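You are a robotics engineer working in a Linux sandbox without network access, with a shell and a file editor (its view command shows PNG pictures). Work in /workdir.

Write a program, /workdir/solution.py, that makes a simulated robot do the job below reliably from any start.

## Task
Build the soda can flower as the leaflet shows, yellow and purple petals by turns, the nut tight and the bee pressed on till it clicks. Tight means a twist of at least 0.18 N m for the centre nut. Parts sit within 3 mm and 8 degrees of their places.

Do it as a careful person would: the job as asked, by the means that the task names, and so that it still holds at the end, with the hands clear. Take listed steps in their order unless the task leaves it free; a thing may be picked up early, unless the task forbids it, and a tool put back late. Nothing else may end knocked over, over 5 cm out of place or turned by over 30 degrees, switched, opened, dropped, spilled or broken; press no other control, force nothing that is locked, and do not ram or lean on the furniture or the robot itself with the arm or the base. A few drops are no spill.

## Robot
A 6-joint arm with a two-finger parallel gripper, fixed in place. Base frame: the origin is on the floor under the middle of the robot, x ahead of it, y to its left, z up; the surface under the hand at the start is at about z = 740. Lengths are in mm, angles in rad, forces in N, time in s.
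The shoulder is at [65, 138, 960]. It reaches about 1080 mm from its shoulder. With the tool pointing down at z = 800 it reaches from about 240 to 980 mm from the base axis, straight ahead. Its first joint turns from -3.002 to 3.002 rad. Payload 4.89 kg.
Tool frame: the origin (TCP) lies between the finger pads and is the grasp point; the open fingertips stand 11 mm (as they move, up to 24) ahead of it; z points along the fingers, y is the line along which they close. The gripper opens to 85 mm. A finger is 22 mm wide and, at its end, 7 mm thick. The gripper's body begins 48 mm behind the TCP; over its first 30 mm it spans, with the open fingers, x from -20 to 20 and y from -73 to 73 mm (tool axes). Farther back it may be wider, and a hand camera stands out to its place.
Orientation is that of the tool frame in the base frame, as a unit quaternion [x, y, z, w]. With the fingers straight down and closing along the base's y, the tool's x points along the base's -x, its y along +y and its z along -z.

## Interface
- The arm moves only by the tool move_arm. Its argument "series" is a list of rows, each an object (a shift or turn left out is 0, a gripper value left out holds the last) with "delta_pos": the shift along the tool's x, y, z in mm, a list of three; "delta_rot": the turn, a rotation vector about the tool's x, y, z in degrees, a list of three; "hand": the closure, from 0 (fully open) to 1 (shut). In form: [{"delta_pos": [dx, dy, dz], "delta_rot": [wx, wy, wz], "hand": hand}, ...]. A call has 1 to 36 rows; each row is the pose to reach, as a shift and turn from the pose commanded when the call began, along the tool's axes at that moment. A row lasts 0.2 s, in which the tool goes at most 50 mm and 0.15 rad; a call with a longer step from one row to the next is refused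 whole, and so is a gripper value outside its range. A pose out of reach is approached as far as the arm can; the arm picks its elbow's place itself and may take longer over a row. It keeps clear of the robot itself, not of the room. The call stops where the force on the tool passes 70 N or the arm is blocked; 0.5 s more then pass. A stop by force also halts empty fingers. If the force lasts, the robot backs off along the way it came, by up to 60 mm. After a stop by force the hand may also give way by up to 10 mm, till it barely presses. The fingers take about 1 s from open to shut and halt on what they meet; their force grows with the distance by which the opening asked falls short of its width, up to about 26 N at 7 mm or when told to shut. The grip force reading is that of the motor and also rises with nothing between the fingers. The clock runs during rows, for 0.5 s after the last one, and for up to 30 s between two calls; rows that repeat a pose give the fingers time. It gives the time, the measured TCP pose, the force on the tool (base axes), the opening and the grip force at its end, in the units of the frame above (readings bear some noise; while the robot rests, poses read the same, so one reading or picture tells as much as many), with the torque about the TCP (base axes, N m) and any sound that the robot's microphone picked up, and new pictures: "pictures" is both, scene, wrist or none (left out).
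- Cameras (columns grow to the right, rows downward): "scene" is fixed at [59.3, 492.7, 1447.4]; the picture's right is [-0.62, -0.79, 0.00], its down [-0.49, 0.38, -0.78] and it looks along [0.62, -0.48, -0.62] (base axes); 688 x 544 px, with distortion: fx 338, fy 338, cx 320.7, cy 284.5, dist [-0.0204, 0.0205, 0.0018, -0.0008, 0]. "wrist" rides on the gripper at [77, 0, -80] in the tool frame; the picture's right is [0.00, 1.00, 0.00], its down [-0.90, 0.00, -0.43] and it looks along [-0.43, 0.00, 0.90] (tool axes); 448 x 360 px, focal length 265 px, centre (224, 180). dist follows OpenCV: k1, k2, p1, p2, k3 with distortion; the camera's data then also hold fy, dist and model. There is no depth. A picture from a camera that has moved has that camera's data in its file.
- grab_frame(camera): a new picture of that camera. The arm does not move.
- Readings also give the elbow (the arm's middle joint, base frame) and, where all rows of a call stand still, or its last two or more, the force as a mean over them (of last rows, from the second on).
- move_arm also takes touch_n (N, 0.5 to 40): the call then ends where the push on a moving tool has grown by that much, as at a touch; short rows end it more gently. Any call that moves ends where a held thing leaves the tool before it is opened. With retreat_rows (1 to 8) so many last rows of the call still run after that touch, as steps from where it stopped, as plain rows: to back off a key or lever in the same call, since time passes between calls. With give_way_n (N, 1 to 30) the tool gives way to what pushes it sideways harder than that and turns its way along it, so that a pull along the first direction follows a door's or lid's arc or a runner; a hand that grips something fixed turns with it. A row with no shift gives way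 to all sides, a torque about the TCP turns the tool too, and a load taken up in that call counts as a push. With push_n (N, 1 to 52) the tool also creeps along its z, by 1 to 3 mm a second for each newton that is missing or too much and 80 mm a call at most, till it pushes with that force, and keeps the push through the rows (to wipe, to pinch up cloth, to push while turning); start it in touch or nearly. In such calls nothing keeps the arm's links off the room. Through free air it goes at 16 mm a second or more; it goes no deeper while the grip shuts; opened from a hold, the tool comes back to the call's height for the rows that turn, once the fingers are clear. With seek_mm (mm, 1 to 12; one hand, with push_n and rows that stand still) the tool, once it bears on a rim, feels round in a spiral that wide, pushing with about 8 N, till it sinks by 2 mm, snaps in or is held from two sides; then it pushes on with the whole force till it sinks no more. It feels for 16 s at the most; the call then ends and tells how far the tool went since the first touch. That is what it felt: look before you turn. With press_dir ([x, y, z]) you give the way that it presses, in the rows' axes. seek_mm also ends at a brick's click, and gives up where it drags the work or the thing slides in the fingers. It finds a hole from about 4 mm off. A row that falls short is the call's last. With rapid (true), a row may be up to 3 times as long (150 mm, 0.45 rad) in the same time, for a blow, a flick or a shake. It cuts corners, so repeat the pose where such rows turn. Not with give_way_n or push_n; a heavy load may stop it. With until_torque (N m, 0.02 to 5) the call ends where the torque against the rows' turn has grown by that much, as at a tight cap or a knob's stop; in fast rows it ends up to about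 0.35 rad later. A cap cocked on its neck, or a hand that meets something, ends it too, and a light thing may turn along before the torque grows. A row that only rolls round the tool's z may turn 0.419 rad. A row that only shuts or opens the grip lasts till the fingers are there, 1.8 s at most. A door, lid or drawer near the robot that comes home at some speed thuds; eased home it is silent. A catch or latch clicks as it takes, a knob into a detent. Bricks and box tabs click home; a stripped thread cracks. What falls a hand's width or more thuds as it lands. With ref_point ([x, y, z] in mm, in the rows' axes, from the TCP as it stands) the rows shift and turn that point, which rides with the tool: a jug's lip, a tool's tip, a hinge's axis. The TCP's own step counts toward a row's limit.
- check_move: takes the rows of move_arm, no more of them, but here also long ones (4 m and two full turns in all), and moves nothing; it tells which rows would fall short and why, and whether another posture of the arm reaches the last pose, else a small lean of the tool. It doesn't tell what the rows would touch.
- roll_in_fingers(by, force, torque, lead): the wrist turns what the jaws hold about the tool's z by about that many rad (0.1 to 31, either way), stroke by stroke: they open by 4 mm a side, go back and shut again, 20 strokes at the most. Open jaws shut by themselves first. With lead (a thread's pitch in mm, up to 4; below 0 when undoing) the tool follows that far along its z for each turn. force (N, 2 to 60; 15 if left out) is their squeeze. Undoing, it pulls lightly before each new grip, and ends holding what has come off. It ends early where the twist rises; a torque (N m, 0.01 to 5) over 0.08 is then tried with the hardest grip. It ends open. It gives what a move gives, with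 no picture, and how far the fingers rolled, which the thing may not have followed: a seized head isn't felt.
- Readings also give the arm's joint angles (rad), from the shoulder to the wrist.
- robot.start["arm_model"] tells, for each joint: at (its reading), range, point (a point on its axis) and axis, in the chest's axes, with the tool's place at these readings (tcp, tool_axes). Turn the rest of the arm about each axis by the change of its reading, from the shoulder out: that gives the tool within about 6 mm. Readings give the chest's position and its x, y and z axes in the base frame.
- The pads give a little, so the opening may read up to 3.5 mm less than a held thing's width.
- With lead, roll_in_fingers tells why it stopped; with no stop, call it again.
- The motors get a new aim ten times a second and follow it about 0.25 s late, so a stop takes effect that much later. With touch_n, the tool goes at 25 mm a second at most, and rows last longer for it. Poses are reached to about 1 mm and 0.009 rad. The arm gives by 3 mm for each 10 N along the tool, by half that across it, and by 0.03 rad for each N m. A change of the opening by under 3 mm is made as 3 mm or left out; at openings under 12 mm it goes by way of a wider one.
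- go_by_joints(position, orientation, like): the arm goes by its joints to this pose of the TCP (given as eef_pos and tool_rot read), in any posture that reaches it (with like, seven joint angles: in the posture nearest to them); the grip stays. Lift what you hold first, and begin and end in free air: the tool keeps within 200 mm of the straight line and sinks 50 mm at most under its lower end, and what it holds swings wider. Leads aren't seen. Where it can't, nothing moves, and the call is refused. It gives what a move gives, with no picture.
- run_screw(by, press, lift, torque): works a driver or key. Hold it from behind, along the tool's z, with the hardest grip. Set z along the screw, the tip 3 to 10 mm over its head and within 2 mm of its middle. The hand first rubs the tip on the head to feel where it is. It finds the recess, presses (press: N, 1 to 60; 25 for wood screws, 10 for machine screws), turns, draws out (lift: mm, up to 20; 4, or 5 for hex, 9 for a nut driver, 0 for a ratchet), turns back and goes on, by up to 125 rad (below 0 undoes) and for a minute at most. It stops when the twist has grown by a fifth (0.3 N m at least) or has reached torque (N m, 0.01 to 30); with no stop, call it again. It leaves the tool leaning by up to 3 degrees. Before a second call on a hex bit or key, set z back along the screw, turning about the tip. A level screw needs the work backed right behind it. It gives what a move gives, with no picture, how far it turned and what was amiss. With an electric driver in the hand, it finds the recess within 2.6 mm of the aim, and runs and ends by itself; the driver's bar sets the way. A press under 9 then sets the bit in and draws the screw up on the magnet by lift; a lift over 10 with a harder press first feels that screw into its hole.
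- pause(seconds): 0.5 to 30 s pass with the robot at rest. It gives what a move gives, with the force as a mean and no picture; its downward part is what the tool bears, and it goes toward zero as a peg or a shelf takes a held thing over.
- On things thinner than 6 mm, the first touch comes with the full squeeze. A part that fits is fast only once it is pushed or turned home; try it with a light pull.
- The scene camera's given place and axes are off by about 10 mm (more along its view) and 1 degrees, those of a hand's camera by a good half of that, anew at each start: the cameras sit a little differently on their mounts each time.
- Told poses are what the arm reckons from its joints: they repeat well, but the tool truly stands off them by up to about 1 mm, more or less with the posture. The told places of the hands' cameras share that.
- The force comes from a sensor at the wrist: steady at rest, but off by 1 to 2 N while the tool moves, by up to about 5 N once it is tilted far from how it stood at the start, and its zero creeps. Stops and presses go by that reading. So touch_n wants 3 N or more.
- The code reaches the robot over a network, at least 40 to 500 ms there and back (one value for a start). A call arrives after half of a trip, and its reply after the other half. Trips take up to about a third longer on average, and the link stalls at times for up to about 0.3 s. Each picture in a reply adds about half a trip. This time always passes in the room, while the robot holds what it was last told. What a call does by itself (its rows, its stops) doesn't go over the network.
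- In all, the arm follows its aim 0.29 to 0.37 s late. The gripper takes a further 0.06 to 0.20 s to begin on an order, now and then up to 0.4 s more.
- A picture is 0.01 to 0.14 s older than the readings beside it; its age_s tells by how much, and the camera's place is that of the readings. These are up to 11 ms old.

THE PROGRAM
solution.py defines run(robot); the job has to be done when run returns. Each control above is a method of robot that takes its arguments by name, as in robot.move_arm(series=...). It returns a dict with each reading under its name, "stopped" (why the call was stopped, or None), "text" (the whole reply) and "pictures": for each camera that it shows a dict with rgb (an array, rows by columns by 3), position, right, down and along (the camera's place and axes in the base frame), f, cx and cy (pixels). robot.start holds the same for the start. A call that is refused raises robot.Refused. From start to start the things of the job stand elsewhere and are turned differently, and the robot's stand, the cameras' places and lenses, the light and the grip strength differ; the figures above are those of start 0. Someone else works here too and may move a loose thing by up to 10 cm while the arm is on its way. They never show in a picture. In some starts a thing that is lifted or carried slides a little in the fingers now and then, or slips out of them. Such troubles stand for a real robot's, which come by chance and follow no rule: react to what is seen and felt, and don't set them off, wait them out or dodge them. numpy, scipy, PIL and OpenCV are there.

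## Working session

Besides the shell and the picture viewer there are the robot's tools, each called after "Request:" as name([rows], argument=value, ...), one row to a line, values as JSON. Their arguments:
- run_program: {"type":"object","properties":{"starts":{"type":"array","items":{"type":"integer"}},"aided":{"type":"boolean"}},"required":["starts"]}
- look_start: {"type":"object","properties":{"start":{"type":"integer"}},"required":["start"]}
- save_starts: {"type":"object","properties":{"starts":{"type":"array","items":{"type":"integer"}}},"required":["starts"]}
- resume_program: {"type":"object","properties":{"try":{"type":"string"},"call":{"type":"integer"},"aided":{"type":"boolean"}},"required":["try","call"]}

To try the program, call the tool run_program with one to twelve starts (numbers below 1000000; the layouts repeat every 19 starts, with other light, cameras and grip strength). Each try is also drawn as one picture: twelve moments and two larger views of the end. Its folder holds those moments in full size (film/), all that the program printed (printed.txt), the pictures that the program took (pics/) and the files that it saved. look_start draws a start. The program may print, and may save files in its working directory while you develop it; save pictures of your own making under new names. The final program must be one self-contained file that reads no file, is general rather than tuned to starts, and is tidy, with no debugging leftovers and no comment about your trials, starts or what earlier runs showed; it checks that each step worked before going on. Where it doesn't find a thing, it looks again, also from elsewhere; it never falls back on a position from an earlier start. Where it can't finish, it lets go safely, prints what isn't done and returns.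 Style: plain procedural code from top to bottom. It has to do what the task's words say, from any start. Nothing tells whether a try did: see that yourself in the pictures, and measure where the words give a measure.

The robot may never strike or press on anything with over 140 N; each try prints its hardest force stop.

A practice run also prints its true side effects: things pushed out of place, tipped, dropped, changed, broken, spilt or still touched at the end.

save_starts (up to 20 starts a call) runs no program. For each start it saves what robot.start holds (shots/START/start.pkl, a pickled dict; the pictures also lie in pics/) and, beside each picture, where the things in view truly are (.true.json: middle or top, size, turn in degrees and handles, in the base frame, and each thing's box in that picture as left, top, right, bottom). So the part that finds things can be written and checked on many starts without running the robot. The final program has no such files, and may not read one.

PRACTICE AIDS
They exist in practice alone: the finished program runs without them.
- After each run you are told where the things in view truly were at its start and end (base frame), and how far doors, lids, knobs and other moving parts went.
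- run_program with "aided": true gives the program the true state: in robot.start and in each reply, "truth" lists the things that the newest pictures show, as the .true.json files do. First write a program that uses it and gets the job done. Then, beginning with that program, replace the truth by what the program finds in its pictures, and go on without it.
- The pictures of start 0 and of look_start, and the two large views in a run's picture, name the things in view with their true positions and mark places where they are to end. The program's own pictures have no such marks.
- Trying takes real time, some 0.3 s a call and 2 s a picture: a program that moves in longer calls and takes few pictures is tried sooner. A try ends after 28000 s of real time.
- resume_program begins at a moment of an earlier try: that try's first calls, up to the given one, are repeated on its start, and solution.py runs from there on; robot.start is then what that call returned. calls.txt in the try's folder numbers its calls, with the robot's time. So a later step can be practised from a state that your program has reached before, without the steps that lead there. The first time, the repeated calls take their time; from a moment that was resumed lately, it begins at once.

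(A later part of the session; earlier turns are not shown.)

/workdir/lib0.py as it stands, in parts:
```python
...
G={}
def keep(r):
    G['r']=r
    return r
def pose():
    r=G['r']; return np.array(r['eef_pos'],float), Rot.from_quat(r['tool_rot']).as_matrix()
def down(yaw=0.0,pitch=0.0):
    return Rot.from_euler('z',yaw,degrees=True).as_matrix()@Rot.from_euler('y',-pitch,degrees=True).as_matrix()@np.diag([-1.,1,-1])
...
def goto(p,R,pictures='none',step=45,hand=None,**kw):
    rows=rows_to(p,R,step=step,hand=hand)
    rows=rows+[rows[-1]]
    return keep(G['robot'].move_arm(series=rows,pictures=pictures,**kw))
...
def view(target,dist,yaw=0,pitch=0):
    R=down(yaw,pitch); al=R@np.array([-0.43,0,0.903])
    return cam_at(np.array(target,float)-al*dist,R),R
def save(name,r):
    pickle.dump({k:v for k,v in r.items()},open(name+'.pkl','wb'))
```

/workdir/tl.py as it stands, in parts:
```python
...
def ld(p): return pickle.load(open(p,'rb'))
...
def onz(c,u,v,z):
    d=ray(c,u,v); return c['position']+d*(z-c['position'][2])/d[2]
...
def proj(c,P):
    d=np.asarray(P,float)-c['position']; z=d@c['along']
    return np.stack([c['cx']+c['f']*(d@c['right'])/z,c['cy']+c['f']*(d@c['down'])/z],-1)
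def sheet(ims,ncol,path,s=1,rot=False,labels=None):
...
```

View /workdir/v/a.png

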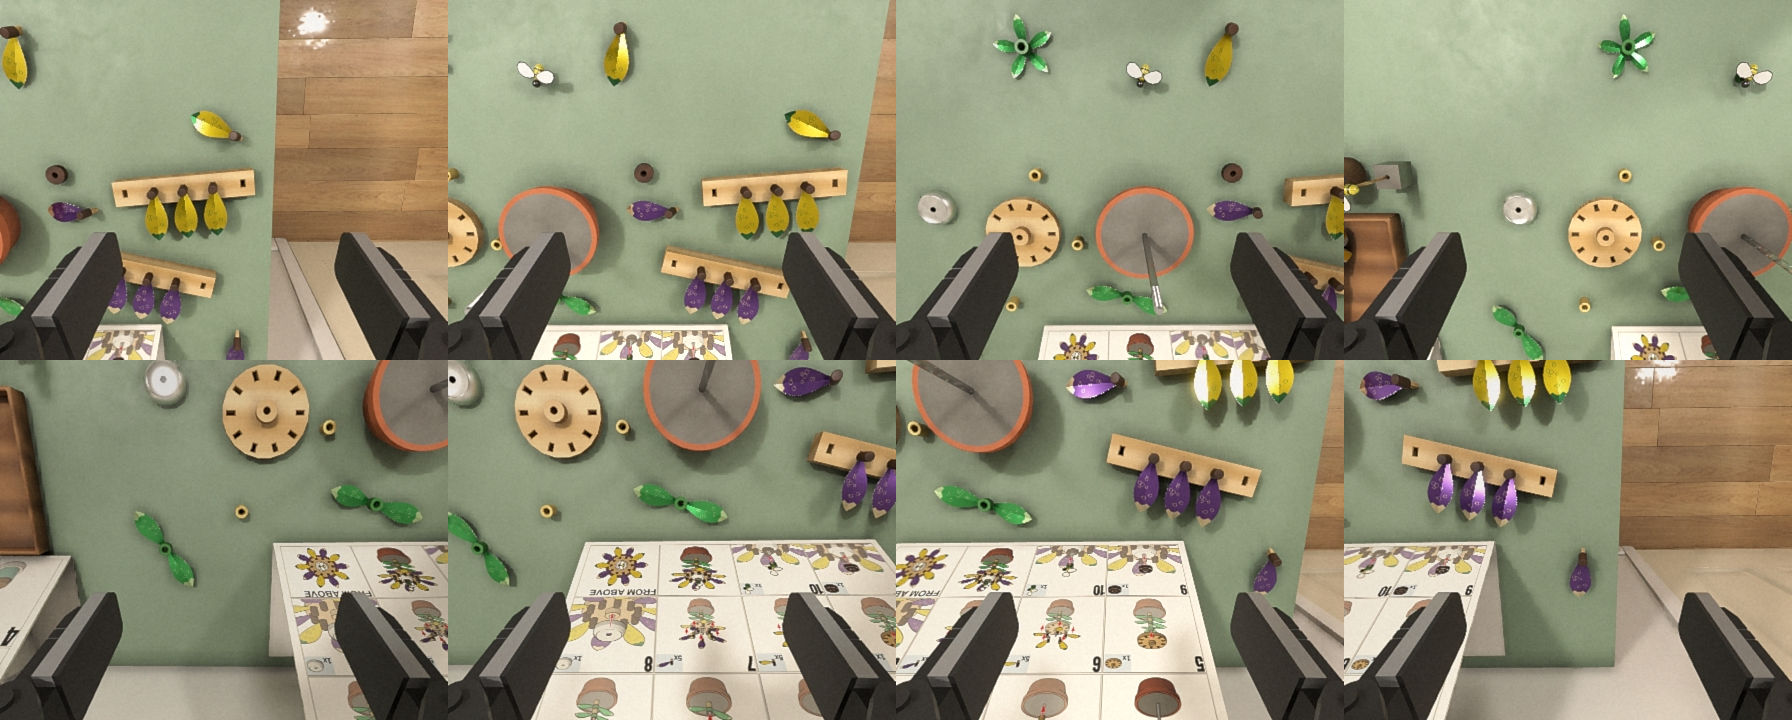

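View /workdir/v/b.png

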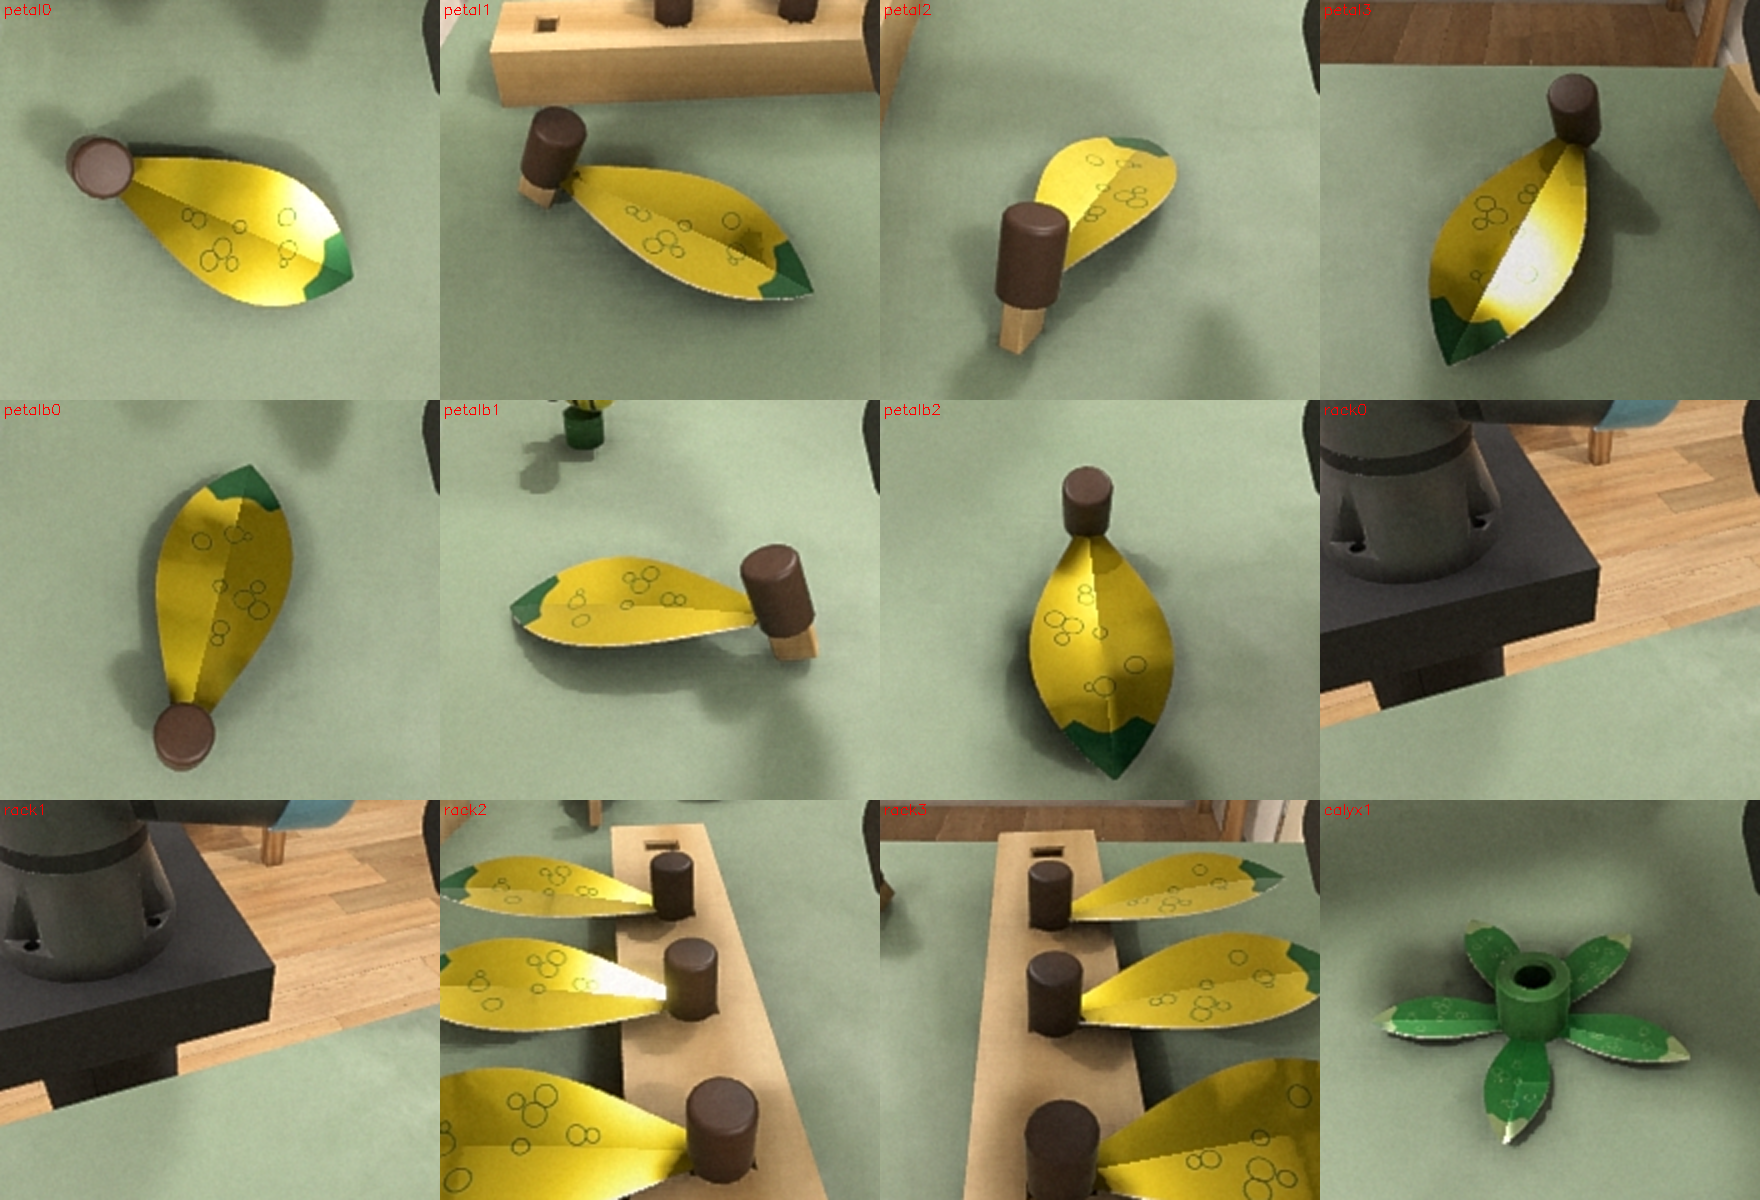

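View /workdir/v/c.png

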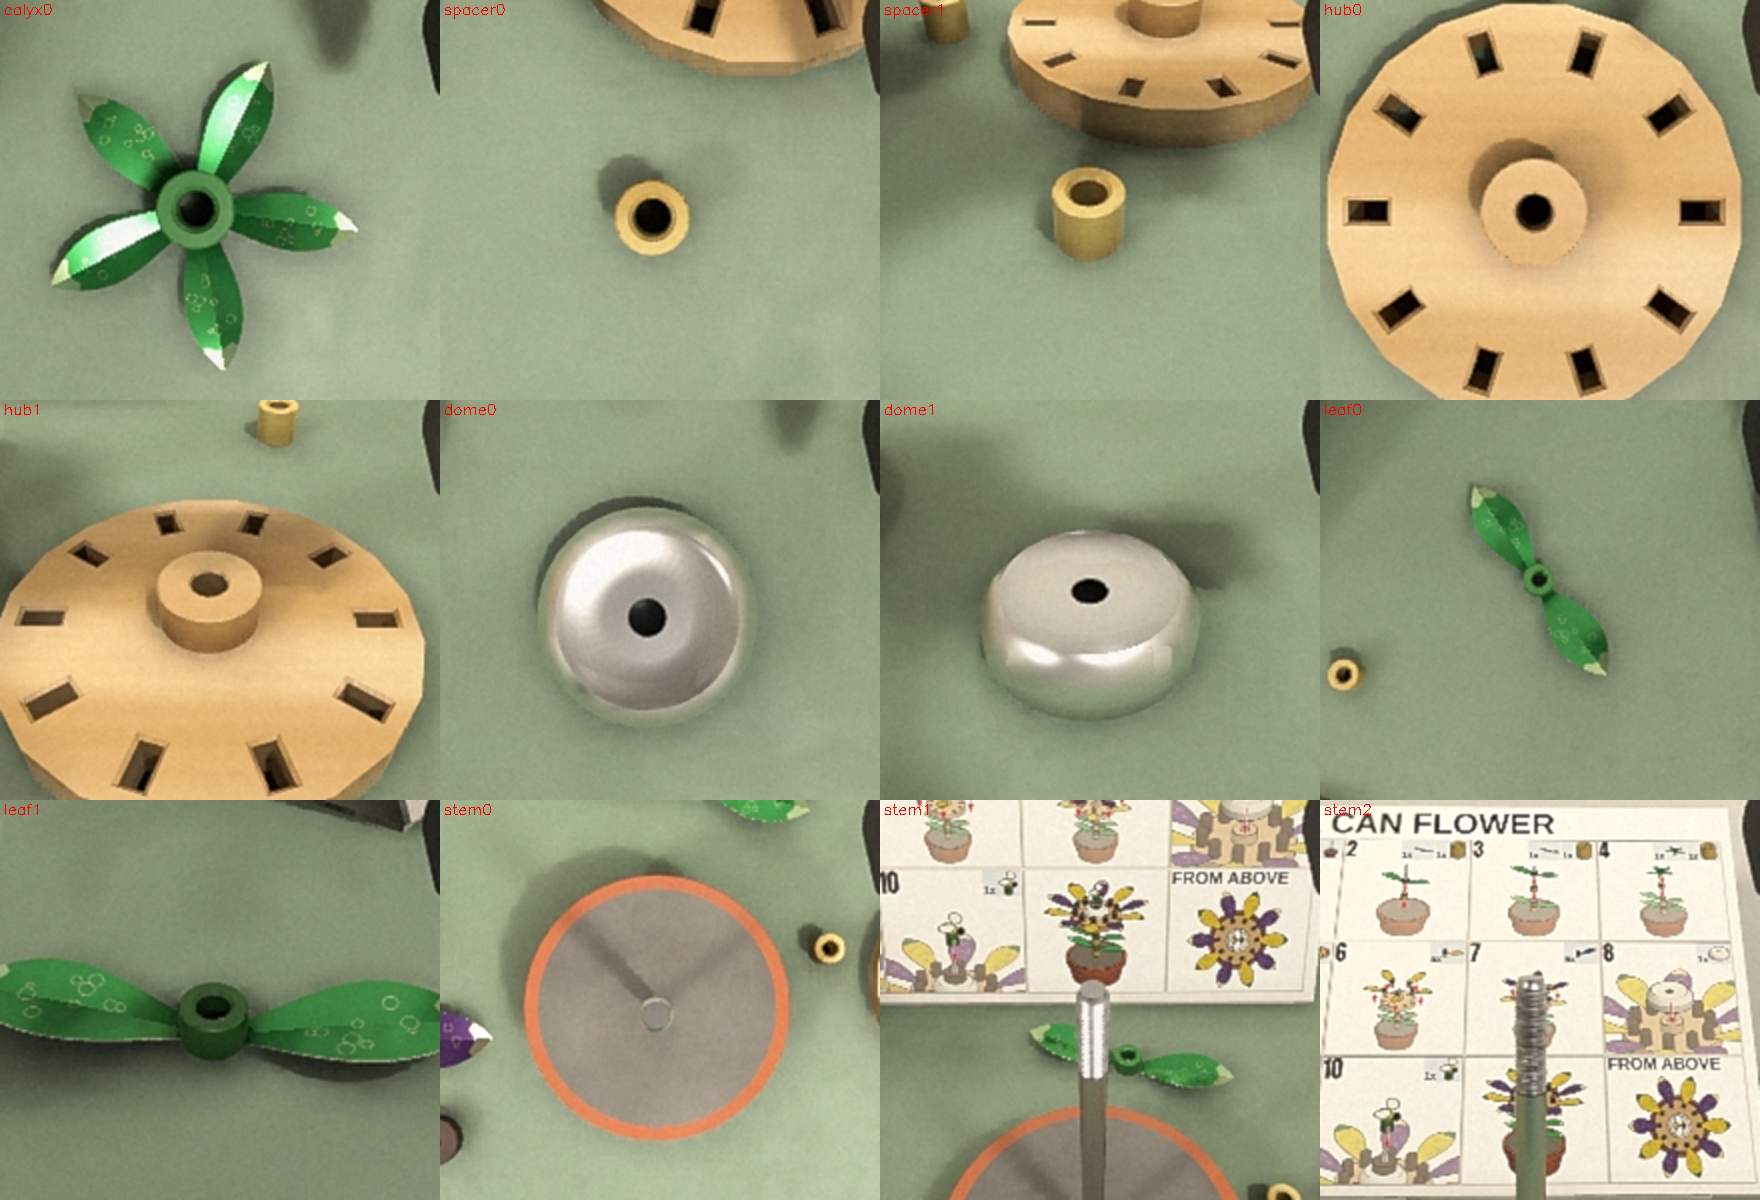

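```bash
cd /workdir; ls -l --time-style=full-iso runs/005_start13/{s0,stem3}.pkl runs/005_start13/solution.py; python3 - <<'E'
from tl import *
D='/workdir/runs/005_start13/'
for n in ['petalb2','rack0','rack1','rack2','leaf0']:
    print(n, ld(D+n+'.pkl')['text'])
print(ld(D+'rack0.pkl').keys())
E
```

```text
-rw-r--r-- 1 agent agent 485445 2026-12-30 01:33:49.439261855 +0000 runs/005_start13/s0.pkl
-rw-r--r-- 1 agent agent   2604 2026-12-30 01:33:45.190976236 +0000 runs/005_start13/solution.py
-rw-r--r-- 1 agent agent 485442 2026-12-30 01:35:25.251140725 +0000 runs/005_start13/stem3.pkl
petalb2 time_s: 57.8
eef_pos: [359.4, 5.8, 796.9]
tool_rot: [0.971, -0.163, -0.17, -0.029]
wrist_force: [1.0, -0.3, 0.2]
wrist_torque: [0.04, 0.15, -0.03]
finger_gap: 85.3
gripper_force: 0.0
joint angles: [-0.419, 0.093, 0.0, 2.454, 2.199, 1.599, 3.06]
elbow: [99.1, -9.9, 1383.0]
out of reach, approached as far as the arm can: row 16 (row 16: joint 6 at its end (1 is at the shoulder); short by 1.0 mm and 0.105 rad)
joints allow a turn about the tool's z of: [0.0, -6.109]
chest position: [0.2, 0.1, 960.1]
chest axes: [[1.0, 0.0, 0.0], [0.0, 1.0, 0.0], [0.0, 0.0, 1.0]]
rack0 time_s: 62.4
eef_pos: [360.3, 4.4, 1030.5]
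tool_rot: [0.971, -0.166, -0.17, -0.03]
wrist_force: [-0.1, 0.0, -0.4]
wrist_torque: [0.01, 0.03, -0.04]
finger_gap: 85.3
gripper_force: 0.0
joint angles: [-0.424, -0.298, 0.0, 2.059, 1.415, 1.599, 3.061]
elbow: [-50.8, 58.0, 1366.0]
out of reach, approached as far as the arm can: row 1 (row 1: joint 6 at its end (1 is at the shoulder); short by 17.0 mm and 0.122 rad)
joints allow a turn about the tool's z of: [0.0, -6.109]
chest position: [0.2, 0.1, 960.1]
chest axes: [[1.0, 0.0, 0.0], [0.0, 1.0, 0.0], [0.0, 0.0, 1.0]]
rack1 time_s: 63.6
eef_pos: [360.5, 3.5, 1029.5]
tool_rot: [0.97, -0.169, -0.17, -0.036]
wrist_force: [0.3, -1.3, 0.2]
wrist_torque: [0.18, 0.05, -0.08]
finger_gap: 85.3
gripper_force: 0.1
joint angles: [-0.435, -0.297, 0.0, 2.061, 1.415, 1.588, 3.054]
elbow: [-50.0, 59.0, 1366.0]
out of reach, approached as far as the arm can: row 1 (row 1: joint 6 at its end (1 is at the shoulder); short by 16.0 mm and 0.122 rad)
joints allow a turn about the tool's z of: [0.0, -6.109]
chest position: [0.2, 0.1, 960.1]
chest axes: [[1.0, 0.0, 0.0], [0.0, 1.0, 0.0], [0.0, 0.0, 1.0]]
rack2 time_s: 67.8
eef_pos: [545.4, 225.4, 812.3]
tool_rot: [0.696, 0.696, -0.125, 0.125]
wrist_force: [-0.1, 1.4, -1.0]
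wrist_torque: [-0.27, -0.03, 0.02]
finger_gap: 85.3
gripper_force: 0.2
joint angles: [0.333, 0.473, 0.0, 1.92, 2.271, 1.906, 1.925]
elbow: [241.0, 69.9, 1337.9]
joints allow a turn about the tool's z of: [1.047, -4.887]
chest position: [0.2, 0.1, 960.1]
chest axes: [[1.0, 0.0, 0.0], [0.0, 1.0, 0.0], [0.0, 0.0, 1.0]]
leaf0 time_s: 122.7
eef_pos: [774.1, -404.7, 969.5]
tool_rot: [0.002, 0.99, -0.002, -0.142]
wrist_force: [1.0, 0.7, -0.4]
wrist_torque: [-0.08, 0.17, 0.02]
finger_gap: 85.3
gripper_force: 0.0
joint angles: [-0.63, 1.213, 0.0, 0.059, 1.042, 1.738, -0.607]
elbow: [386.0, -229.1, 1108.9]
out of reach, approached as far as the arm can: row 2 (row 2: joint 3 at its end (1 is at the shoulder); short by 21.0 mm and 0.017 rad)
joints allow a turn about the tool's z of: [3.665, -2.443]
chest position: [0.1, 0.1, 960.1]
chest axes: [[1.0, 0.0, 0.0001], [0.0, 1.0, 0.0], [-0.0001, 0.0, 1.0]]
dict_keys(['stopped', 'text', 'time_s', 'eef_pos', 'tool_rot', 'wrist_force', 'wrist_torque', 'finger_gap', 'gripper_force', 'joint angles', 'elbow', 'out of reach, approached as far as the arm can', "joints allow a turn about the tool's z of", 'chest position', 'chest axes', 'pictures'])
```

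```bash
cd /workdir
cat lib0.py > solution.py; cat >> solution.py <<'E'
def run(robot):
    G['robot']=robot; keep(robot.start)
    hub=(609,-270,754)
    goto((560,-270,1030),down(0,0))
    k=0
    for yaw,pitch,d in [(0,0,200),(-45,0,200),(-90,0,200),(-135,0,200),(-135,-25,200),(-70,-25,200),(0,-25,200),(0,20,200),(0,-25,300),(60,-25,300),(120,-25,300),(60,0,300),(0,0,300)]:
        pp,R=view(hub,d,yaw,pitch)
        r=goto(pp,R,'wrist'); save(f'h{k}',r); k+=1
        print(np.round(pp,1),r['eef_pos'],np.round(Rot.from_matrix(R.T@pose()[1]).as_rotvec(),4))
    goto((480,-100,1030),down(0,0))
    for name,t,views in [('bee',(382,-112,760),[(0,-25.5,140),(0,25,145),(-80,25,145),(0,25,145),(80,25,145)]),
                   ('nut',(515,37,748),[(0,-25.5,140),(0,25,140)])]:
        for j,(yaw,pitch,d) in enumerate(views):
            pp,R=view(t,d,yaw,pitch)
            p,R0=pose()
            if j==0:
                goto((p[0],p[1],1030),R0); goto((pp[0],pp[1],1030),R)
            r=goto(pp,R,'wrist'); save(f'{name}{j}',r)
    goto((430,100,900),down(0,0))
    for d in [(0,0,0),(0.3,0,0),(0.3,0,0),(0.3,0,0),(0.3,0,0),(0,0,0),(-0.5,0,0),(-0.5,0,0),(0,0.5,0),(0,0.5,0),(0,-1,0),(0,0,0.5),(0,0,0.5),(0,0,-1),(10,0,0),(-10,0,0),(0,10,0),(0,-10,0),(0,0,0)]:
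        r=keep(robot.move_arm(series=[{'delta_pos':list(d)}]))
        print(d,r['eef_pos'],r['tool_rot'],r['wrist_force'],r['time_s'])
    for j,h in enumerate([0.3,0.5,0.7,0.84,0.95,1.0]):
        r=keep(robot.move_arm(series=[{'hand':h}],pictures='wrist')); save(f'g{j}',r)
        print(h,r['finger_gap'],r['gripper_force'],r['time_s'])
    r=goto((430,100,750),down(0,0),touch_n=4); print(r['text'])
    r=keep(robot.pause(seconds=0.5)); print(r['text'])
    goto((430,100,800),down(0,0))
    for h in (0.84,0.7,0.5,0.3,0.0):
        r=keep(robot.move_arm(series=[{'hand':h}]))
        r=goto((430,100,745),down(0,0),touch_n=4); print(h,r['finger_gap'],r['eef_pos'],r['wrist_force'],r['stopped'])
        goto((430,100,780),down(0,0))
E
python3 - <<'E'
from tl import *
D='/workdir/runs/005_start13/'
c=ld(D+'s2.pkl')['pictures']['wrist']
print(onz(c,1143-896,75,765),onz(c,1232-896,172,750))
E
```

```text
[379.35588098 -89.97458512 765.        ] [510.54174803  44.86647193 750.        ]
```

```bash
cd /workdir; sed -i 's/(382,-112,760)/(380,-92,758)/; s/(515,37,748)/(512,43,748)/' solution.py
```

```text
(no output)
```

Request:
run_program(starts=[13])

```text
start 13: the program ran to its end; ended at 129 s after 70 calls; force stops 0; side effects: none; picture: runs/006_start13/film.png
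truly, at the start (base frame, mm): stem stand middle [593.0, -90.0, 837.0], turned -91.0 degrees; bamboo spacer middle [519.0, -244.0, 748.0], turned 126.0 degrees; collar with leaves middle [791.0, -408.0, 747.0], turned 34.0 degrees; bamboo spacer middle [735.0, -298.0, 748.0], turned -164.0 degrees; collar with leaves middle [725.0, -112.0, 747.0], turned 73.0 degrees; bamboo spacer middle [626.0, -188.0, 748.0], turned 58.0 degrees; five-pointed calyx middle [351.0, -252.0, 748.0], turned -98.0 degrees; slotted hub middle [609.0, -270.0, 753.0], turned -90.0 degrees; can bottom dome middle [570.0, -398.0, 748.0], turned -125.0 degrees; yellow petal middle [452.0, 268.0, 743.0], turned -115.0 degrees; yellow petal middle [564.0, 264.0, 761.0], turned 5.0 degrees; yellow petal middle [567.0, 222.0, 761.0], turned 5.0 degrees; yellow petal middle [571.0, 181.0, 761.0], turned 5.0 degrees; yellow petal middle [360.0, 7.0, 743.0], turned -14.0 degrees; purple petal middle [829.0, 294.0, 743.0], turned -4.0 degrees; purple petal middle [714.0, 195.0, 761.0], turned -13.0 degrees
truly, at the end (base frame, mm): stem stand middle [593.0, -90.0, 837.0], turned -91.0 degrees; bamboo spacer middle [519.0, -244.0, 748.0], turned 126.0 degrees; collar with leaves middle [791.0, -408.0, 747.0], turned 34.0 degrees; bamboo spacer middle [735.0, -298.0, 748.0], turned -164.0 degrees; collar with leaves middle [725.0, -112.0, 747.0], turned 73.0 degrees; slotted hub middle [609.0, -270.0, 753.0], turned -90.0 degrees; can bottom dome middle [570.0, -398.0, 748.0], turned -125.0 degrees; yellow petal middle [452.0, 268.0, 743.0], turned -115.0 degrees; yellow petal middle [564.0, 264.0, 761.0], turned 5.0 degrees; yellow petal middle [567.0, 222.0, 761.0], turned 5.0 degrees; yellow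 petal middle [571.0, 181.0, 761.0], turned 5.0 degrees; yellow petal middle [360.0, 7.0, 743.0], turned -14.0 degrees; purple petal middle [829.0, 294.0, 743.0], turned -4.0 degrees; purple petal middle [714.0, 195.0, 761.0], turned -13.0 degrees; purple petal middle [705.0, 154.0, 761.0], turned -13.0 degrees; purple petal middle [695.0, 113.0, 761.0], turned -13.0 degrees
0.5, 0.0] 80.6
(10, 0, 0) [419.6, 99.5, 899.5] [0.001, 1.0, -0.001, 0.001] [-0.2, 0.4, -0.1] 81.7
(-10, 0, 0) [429.4, 100.2, 899.5] [0.0, 1.0, -0.001, 0.0] [-0.1, 0.3, -0.1] 82.7
(0, 10, 0) [429.5, 109.8, 899.6] [0.001, 1.0, -0.002, 0.001] [0.0, 0.4, -0.3] 83.8
(0, -10, 0) [429.5, 100.1, 899.6] [0.001, 1.0, -0.001, 0.001] [-0.3, 0.5, 0.6] 84.8
(0, 0, 0) [429.5, 100.1, 899.6] [0.0, 1.0, -0.001, 0.001] [-0.2, 0.7, 0.2] 85.9
0.3 59.3 0.0 87.8
0.5 42.4 0.1 89.4
0.7 25.2 0.2 90.8
0.84 13.3 0.1 92.2
0.95 4.4 0.1 93.6
1.0 0.0 31.2 95.0
time_s: 101.7
eef_pos: [429.3, 99.6, 763.9]
tool_rot: [0.001, 1.0, -0.001, 0.0]
wrist_force: [0.1, 0.3, 1.7]
wrist_torque: [0.0, 0.09, 0.02]
finger_gap: 0.0
gripper_force: 31.5
joint angles: [-0.093, 0.269, 0.0, 2.492, 2.761, 1.573, -0.091]
elbow: [173.1, -3.1, 1370.1]
joints allow a turn about the tool's z of: [3.142, -2.967]
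chest position: [0.2, 0.1, 960.1]
chest axes: [[1.0, 0.0, 0.0], [0.0, 1.0, 0.0], [0.0, 0.0, 1.0]]
stopped in row 4: the force on the tool changed by as much as was asked; the commanded pose now lies on the row's line, as far along as the tool got
time_s: 103.0
eef_pos: [429.3, 99.6, 763.9]
tool_rot: [0.001, 1.0, -0.001, 0.0]
wrist_force: [-0.1, -0.2, 0.3]
mean force: [0.2, -0.11, 0.36]
wrist_torque: [0.04, 0.02, 0.01]
finger_gap: 0.0
gripper_force: 31.4
joint angles: [-0.093, 0.269, 0.0, 2.492, 2.761, 1.573, -0.091]
elbow: [173.1, -3.1, 1370.1]
chest position: [0.2, 0.1, 960.1]
chest axes: [[1.0, 0.0, 0.0], [0.0, 1.0, 0.0], [0.0, 0.0, 1.0]]
0.84 14.0 [430.8, 100.3, 764.2] [-0.2, -0.1, -0.1] stopped in row 2: the force on the tool changed by as much as was asked; the commanded pose now lies on the row's line, as far along as the tool got
0.7 26.0 [429.2, 100.0, 763.7] [-0.7, 0.0, 1.6] stopped in row 1: the force on the tool changed by as much as was asked; the commanded pose now lies on the row's line, as far along as the tool got
0.5 42.9 [430.2, 100.0, 762.2] [0.3, 0.2, 1.3] stopped in row 1: the force on the tool changed by as much as was asked; the commanded pose now lies on the row's line, as far along as the tool got
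0.3 60.1 [430.0, 99.6, 759.0] [-0.5, -0.2, 2.5] stopped in row 1: the force on the tool changed by as much as was asked; the commanded pose now lies on the row's line, as far along as the tool got
0.0 85.3 [429.8, 99.9, 751.0] [-0.4, -0.3, 2.3] stopped in row 2: the force on the tool changed by as much as was asked; the commanded pose now lies on the row's line, as far along as the tool got
```

```bash
cd /workdir; D=$(ls -d runs/* | tail -1); cat $D/printed.txt | grep -v -e chest -e elbow -e joint; python3 - <<E
from tl import *
D='$D/'
g=lambda n: ld(D+n+'.pkl')['pictures']['wrist']['rgb']
N=['bee0','bee1','bee2','bee4','nut0','nut1']
sheet([g(n)[115:245,159:289] for n in N],6,'v/b.png',2.4,True,N)
N=['g0','g3','g5','h0']
sheet([g(n) for n in N],4,'v/c.png',1,False,N)
E
```

```text
[ 600.  -270.   854.6] [599.9, -269.5, 854.7] [ 0.     0.002 -0.002]
[ 602.6 -263.6  854.6] [602.6, -264.6, 854.8] [ 0.0018 -0.0008  0.0031]
[ 609.  -261.   854.6] [609.1, -260.4, 854.8] [-0.0028 -0.     -0.0014]
[ 615.4 -263.6  854.6] [615.1, -264.0, 853.9] [0.0055 0.0023 0.004 ]
[ 584.7 -294.3  849. ] [585.3, -294.5, 849.7] [-0.0039  0.0004 -0.0016]
[ 620.8 -302.3  849. ] [620.6, -301.7, 848.7] [ 0.0012 -0.0021  0.0017]
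[ 643.4 -270.   849. ] [643.5, -270.2, 848.5] [-0.0035  0.0032 -0.0028]
[ 566.1 -270.   845.5] [565.9, -269.1, 845.9] [ 0.0039 -0.0049 -0.0007]
[ 642.5 -270.   949. ] [642.7, -270.7, 948.7] [-0.0039 -0.0007 -0.0009]
[ 625.8 -240.9  949. ] [625.7, -241.0, 948.8] [-0.0019  0.0043 -0.0052]
[ 592.2 -240.9  949. ] [592.5, -241.3, 949.0] [0.0032 0.0014 0.0027]
[ 583.  -315.   944.9] [583.5, -314.7, 945.0] [-0.002   0.0035  0.0017]
[ 557.  -270.   944.9] [555.9, -269.9, 944.6] [ 0.    -0.006  0.   ]
(0, 0, 0) [430.0, 100.1, 899.7] [0.0, 1.0, -0.001, 0.001] [0.2, 0.3, -0.6] 66.6
(0.3, 0, 0) [430.0, 100.1, 899.7] [0.0, 1.0, -0.001, 0.001] [0.0, 0.3, -0.5] 67.7
(0.3, 0, 0) [428.5, 100.2, 899.6] [0.001, 1.0, -0.001, 0.001] [0.3, -0.1, -0.2] 68.8
(0.3, 0, 0) [428.5, 100.2, 899.6] [0.001, 1.0, -0.001, 0.001] [0.5, 0.2, -0.5] 69.8
(0.3, 0, 0) [428.5, 100.2, 899.6] [0.001, 1.0, -0.001, 0.001] [0.6, 0.3, -0.5] 70.9
(0, 0, 0) [428.5, 100.2, 899.6] [0.001, 1.0, -0.001, 0.001] [0.4, 0.2, -0.6] 72.0
(-0.5, 0, 0) [428.5, 100.2, 899.6] [0.001, 1.0, -0.001, 0.001] [0.8, 0.7, -0.1] 73.1
(-0.5, 0, 0) [430.2, 100.0, 899.8] [0.001, 1.0, -0.001, 0.0] [0.8, 0.2, 0.0] 74.2
(0, 0.5, 0) [429.2, 100.8, 899.7] [0.0, 1.0, -0.001, 0.001] [-0.6, 0.4, -0.4] 75.2
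(0, 0.5, 0) [429.2, 100.7, 899.7] [0.001, 1.0, -0.001, 0.001] [0.2, 0.6, 0.1] 76.3
(0, -1, 0) [430.1, 100.1, 899.8] [0.001, 1.0, -0.001, 0.001] [0.2, 0.6, -0.2] 77.4
(0, 0, 0.5) [429.9, 100.0, 898.9] [0.001, 1.0, -0.001, 0.001] [0.1, 0.3, 0.1] 78.5
(0, 0, 0.5) [429.8, 100.0, 898.9] [0.001, 1.0, -0.001, 0.001] [-0.3, 0.3, 0.0] 79.5
(0, 0, -1) [430.0, 100.1, 899.6] [0.001, 1.0, -0.001, 0.0] [-0.3, 0.5, 0.0] 80.6
(10, 0, 0) [419.6, 99.5, 899.5] [0.001, 1.0, -0.001, 0.001] [-0.2, 0.4, -0.1] 81.7
(-10, 0, 0) [429.4, 100.2, 899.5] [0.0, 1.0, -0.001, 0.0] [-0.1, 0.3, -0.1] 82.7
(0, 10, 0) [429.5, 109.8, 899.6] [0.001, 1.0, -0.002, 0.001] [0.0, 0.4, -0.3] 83.8
(0, -10, 0) [429.5, 100.1, 899.6] [0.001, 1.0, -0.001, 0.001] [-0.3, 0.5, 0.6] 84.8
(0, 0, 0) [429.5, 100.1, 899.6] [0.0, 1.0, -0.001, 0.001] [-0.2, 0.7, 0.2] 85.9
0.3 59.3 0.0 87.8
0.5 42.4 0.1 89.4
0.7 25.2 0.2 90.8
0.84 13.3 0.1 92.2
0.95 4.4 0.1 93.6
1.0 0.0 31.2 95.0
time_s: 101.7
eef_pos: [429.3, 99.6, 763.9]
tool_rot: [0.001, 1.0, -0.001, 0.0]
wrist_force: [0.1, 0.3, 1.7]
wrist_torque: [0.0, 0.09, 0.02]
finger_gap: 0.0
gripper_force: 31.5
stopped in row 4: the force on the tool changed by as much as was asked; the commanded pose now lies on the row's line, as far along as the tool got
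time_s: 103.0
eef_pos: [429.3, 99.6, 763.9]
tool_rot: [0.001, 1.0, -0.001, 0.0]
wrist_force: [-0.1, -0.2, 0.3]
mean force: [0.2, -0.11, 0.36]
wrist_torque: [0.04, 0.02, 0.01]
finger_gap: 0.0
gripper_force: 31.4
0.84 14.0 [430.8, 100.3, 764.2] [-0.2, -0.1, -0.1] stopped in row 2: the force on the tool changed by as much as was asked; the commanded pose now lies on the row's line, as far along as the tool got
0.7 26.0 [429.2, 100.0, 763.7] [-0.7, 0.0, 1.6] stopped in row 1: the force on the tool changed by as much as was asked; the commanded pose now lies on the row's line, as far along as the tool got
0.5 42.9 [430.2, 100.0, 762.2] [0.3, 0.2, 1.3] stopped in row 1: the force on the tool changed by as much as was asked; the commanded pose now lies on the row's line, as far along as the tool got
0.3 60.1 [430.0, 99.6, 759.0] [-0.5, -0.2, 2.5] stopped in row 1: the force on the tool changed by as much as was asked; the commanded pose now lies on the row's line, as far along as the tool got
0.0 85.3 [429.8, 99.9, 751.0] [-0.4, -0.3, 2.3] stopped in row 2: the force on the tool changed by as much as was asked; the commanded pose now lies on the row's line, as far along as the tool got
```

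View /workdir/v/b.png

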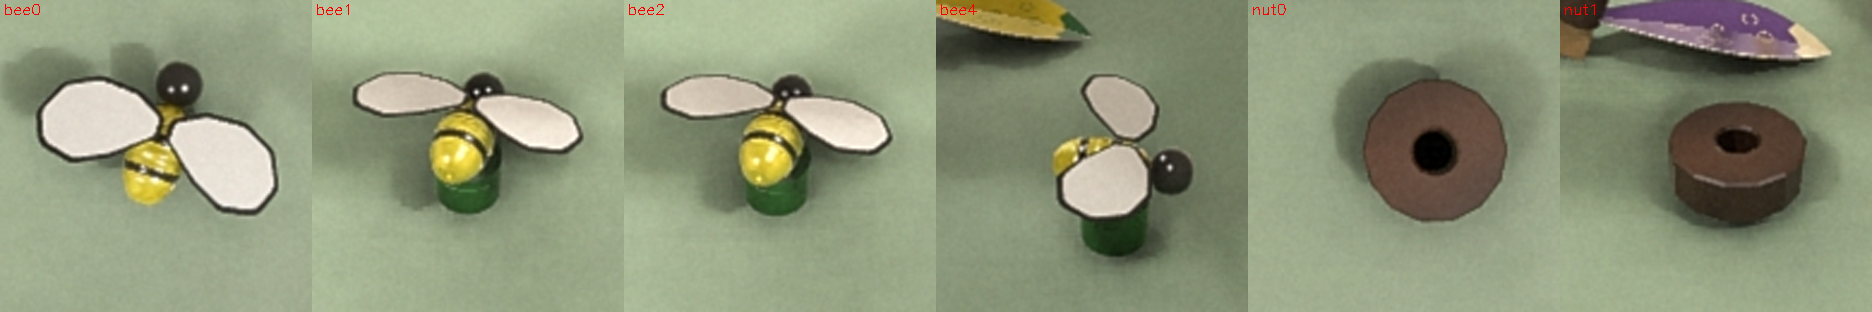

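View /workdir/v/c.png

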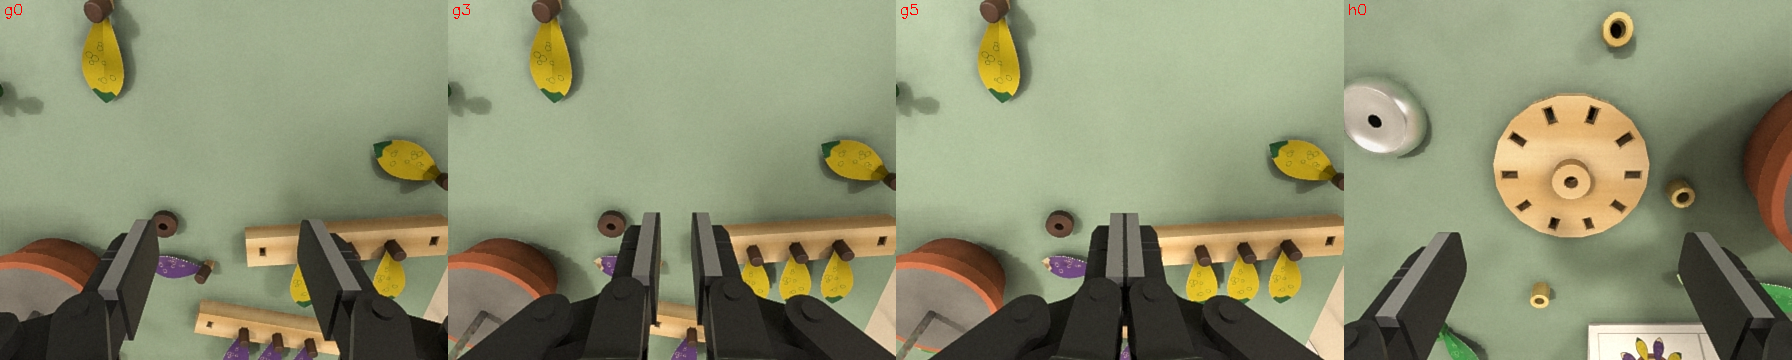

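```bash
cd /workdir
cat >> tl.py <<'E'
def ortho(c,centre,half,res,z,yaw=0):
    g=np.arange(-half,half,res)+res/2
    X,Y=np.meshgrid(g,-g); a=np.radians(yaw)
    P=np.stack([centre[0]+X*np.cos(a)-Y*np.sin(a),centre[1]+X*np.sin(a)+Y*np.cos(a),X*0+z],-1)
    uv=proj(c,P).astype(np.float32)
    return cv2.remap(c['rgb'],uv[...,0],uv[...,1],cv2.INTER_CUBIC)
E
python3 - <<'E'
from tl import *
D='/workdir/runs/006_start13/'
C=[ld(D+f'h{i}.pkl')['pictures']['wrist'] for i in range(13)]
c0=ld('/workdir/runs/005_start13/hub0.pkl')['pictures']['wrist']
sheet([ortho(c,(609,-270),70,0.25,754) for c in (c0,C[0],C[3],C[7],C[8],C[10])],3,'v/a.png')
from scipy.spatial.transform import Rotation as Rot
for r in [ld(D+f'h{i}.pkl') for i in range(13)]:
    c=r['pictures']['wrist'];R=Rot.from_quat(r['tool_rot']).as_matrix()
    print(np.round(R.T@(c['position']-r['eef_pos']),2),np.round(R.T@c['along'],4),np.round(R.T@c['right'],4),c['age_s'])
E
```

```text
[ 7.606e+01  5.000e-02 -7.915e+01] [-4.310e-01  4.000e-04  9.023e-01] [-1.1e-03  1.0e+00 -9.0e-04] 0.026
[ 76.52   0.68 -79.56] [-0.4287  0.0014  0.9034] [ 2.e-03  1.e+00 -6.e-04] 0.047
[ 76.9    0.93 -79.2 ] [-4.296e-01  8.000e-04  9.030e-01] [-1.e-04  1.e+00 -1.e-03] 0.024
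[ 77.83   0.67 -79.33] [-4.300e-01 -2.000e-04  9.028e-01] [3.000e-04 9.999e-01 5.000e-04] 0.037
[ 77.67   0.65 -79.29] [-4.300e-01  5.000e-04  9.029e-01] [-0.0011  1.     -0.0011] 0.051
[ 76.4    1.01 -79.54] [-4.291e-01  3.000e-04  9.033e-01] [ 6.0000e-04  1.0001e+00 -0.0000e+00] 0.026
[ 75.78   0.19 -79.85] [-0.4297  0.0011  0.903 ] [ 6.e-04  1.e+00 -9.e-04] 0.034
[ 76.26  -0.16 -79.25] [-4.298e-01  9.000e-04  9.029e-01] [-3.0e-04  1.0e+00 -1.2e-03] 0.042
[ 75.61   0.08 -79.74] [-4.290e-01  4.000e-04  9.033e-01] [-6.e-04  1.e+00 -8.e-04] 0.052
[ 76.55  -0.9  -79.55] [-4.312e-01  3.000e-04  9.023e-01] [-7.000e-04  9.999e-01 -6.000e-04] 0.034
[ 77.03  -1.02 -79.1 ] [-0.4306 -0.0012  0.9026] [-9.e-04  1.e+00  9.e-04] 0.053
[ 76.6   -0.97 -79.34] [-0.4313  0.0012  0.9022] [ 6.0e-04  1.0e+00 -1.1e-03] 0.049
[ 75.82   0.   -79.46] [-4.290e-01 -2.000e-04  9.034e-01] [1.e-04 1.e+00 3.e-04] 0.024
```

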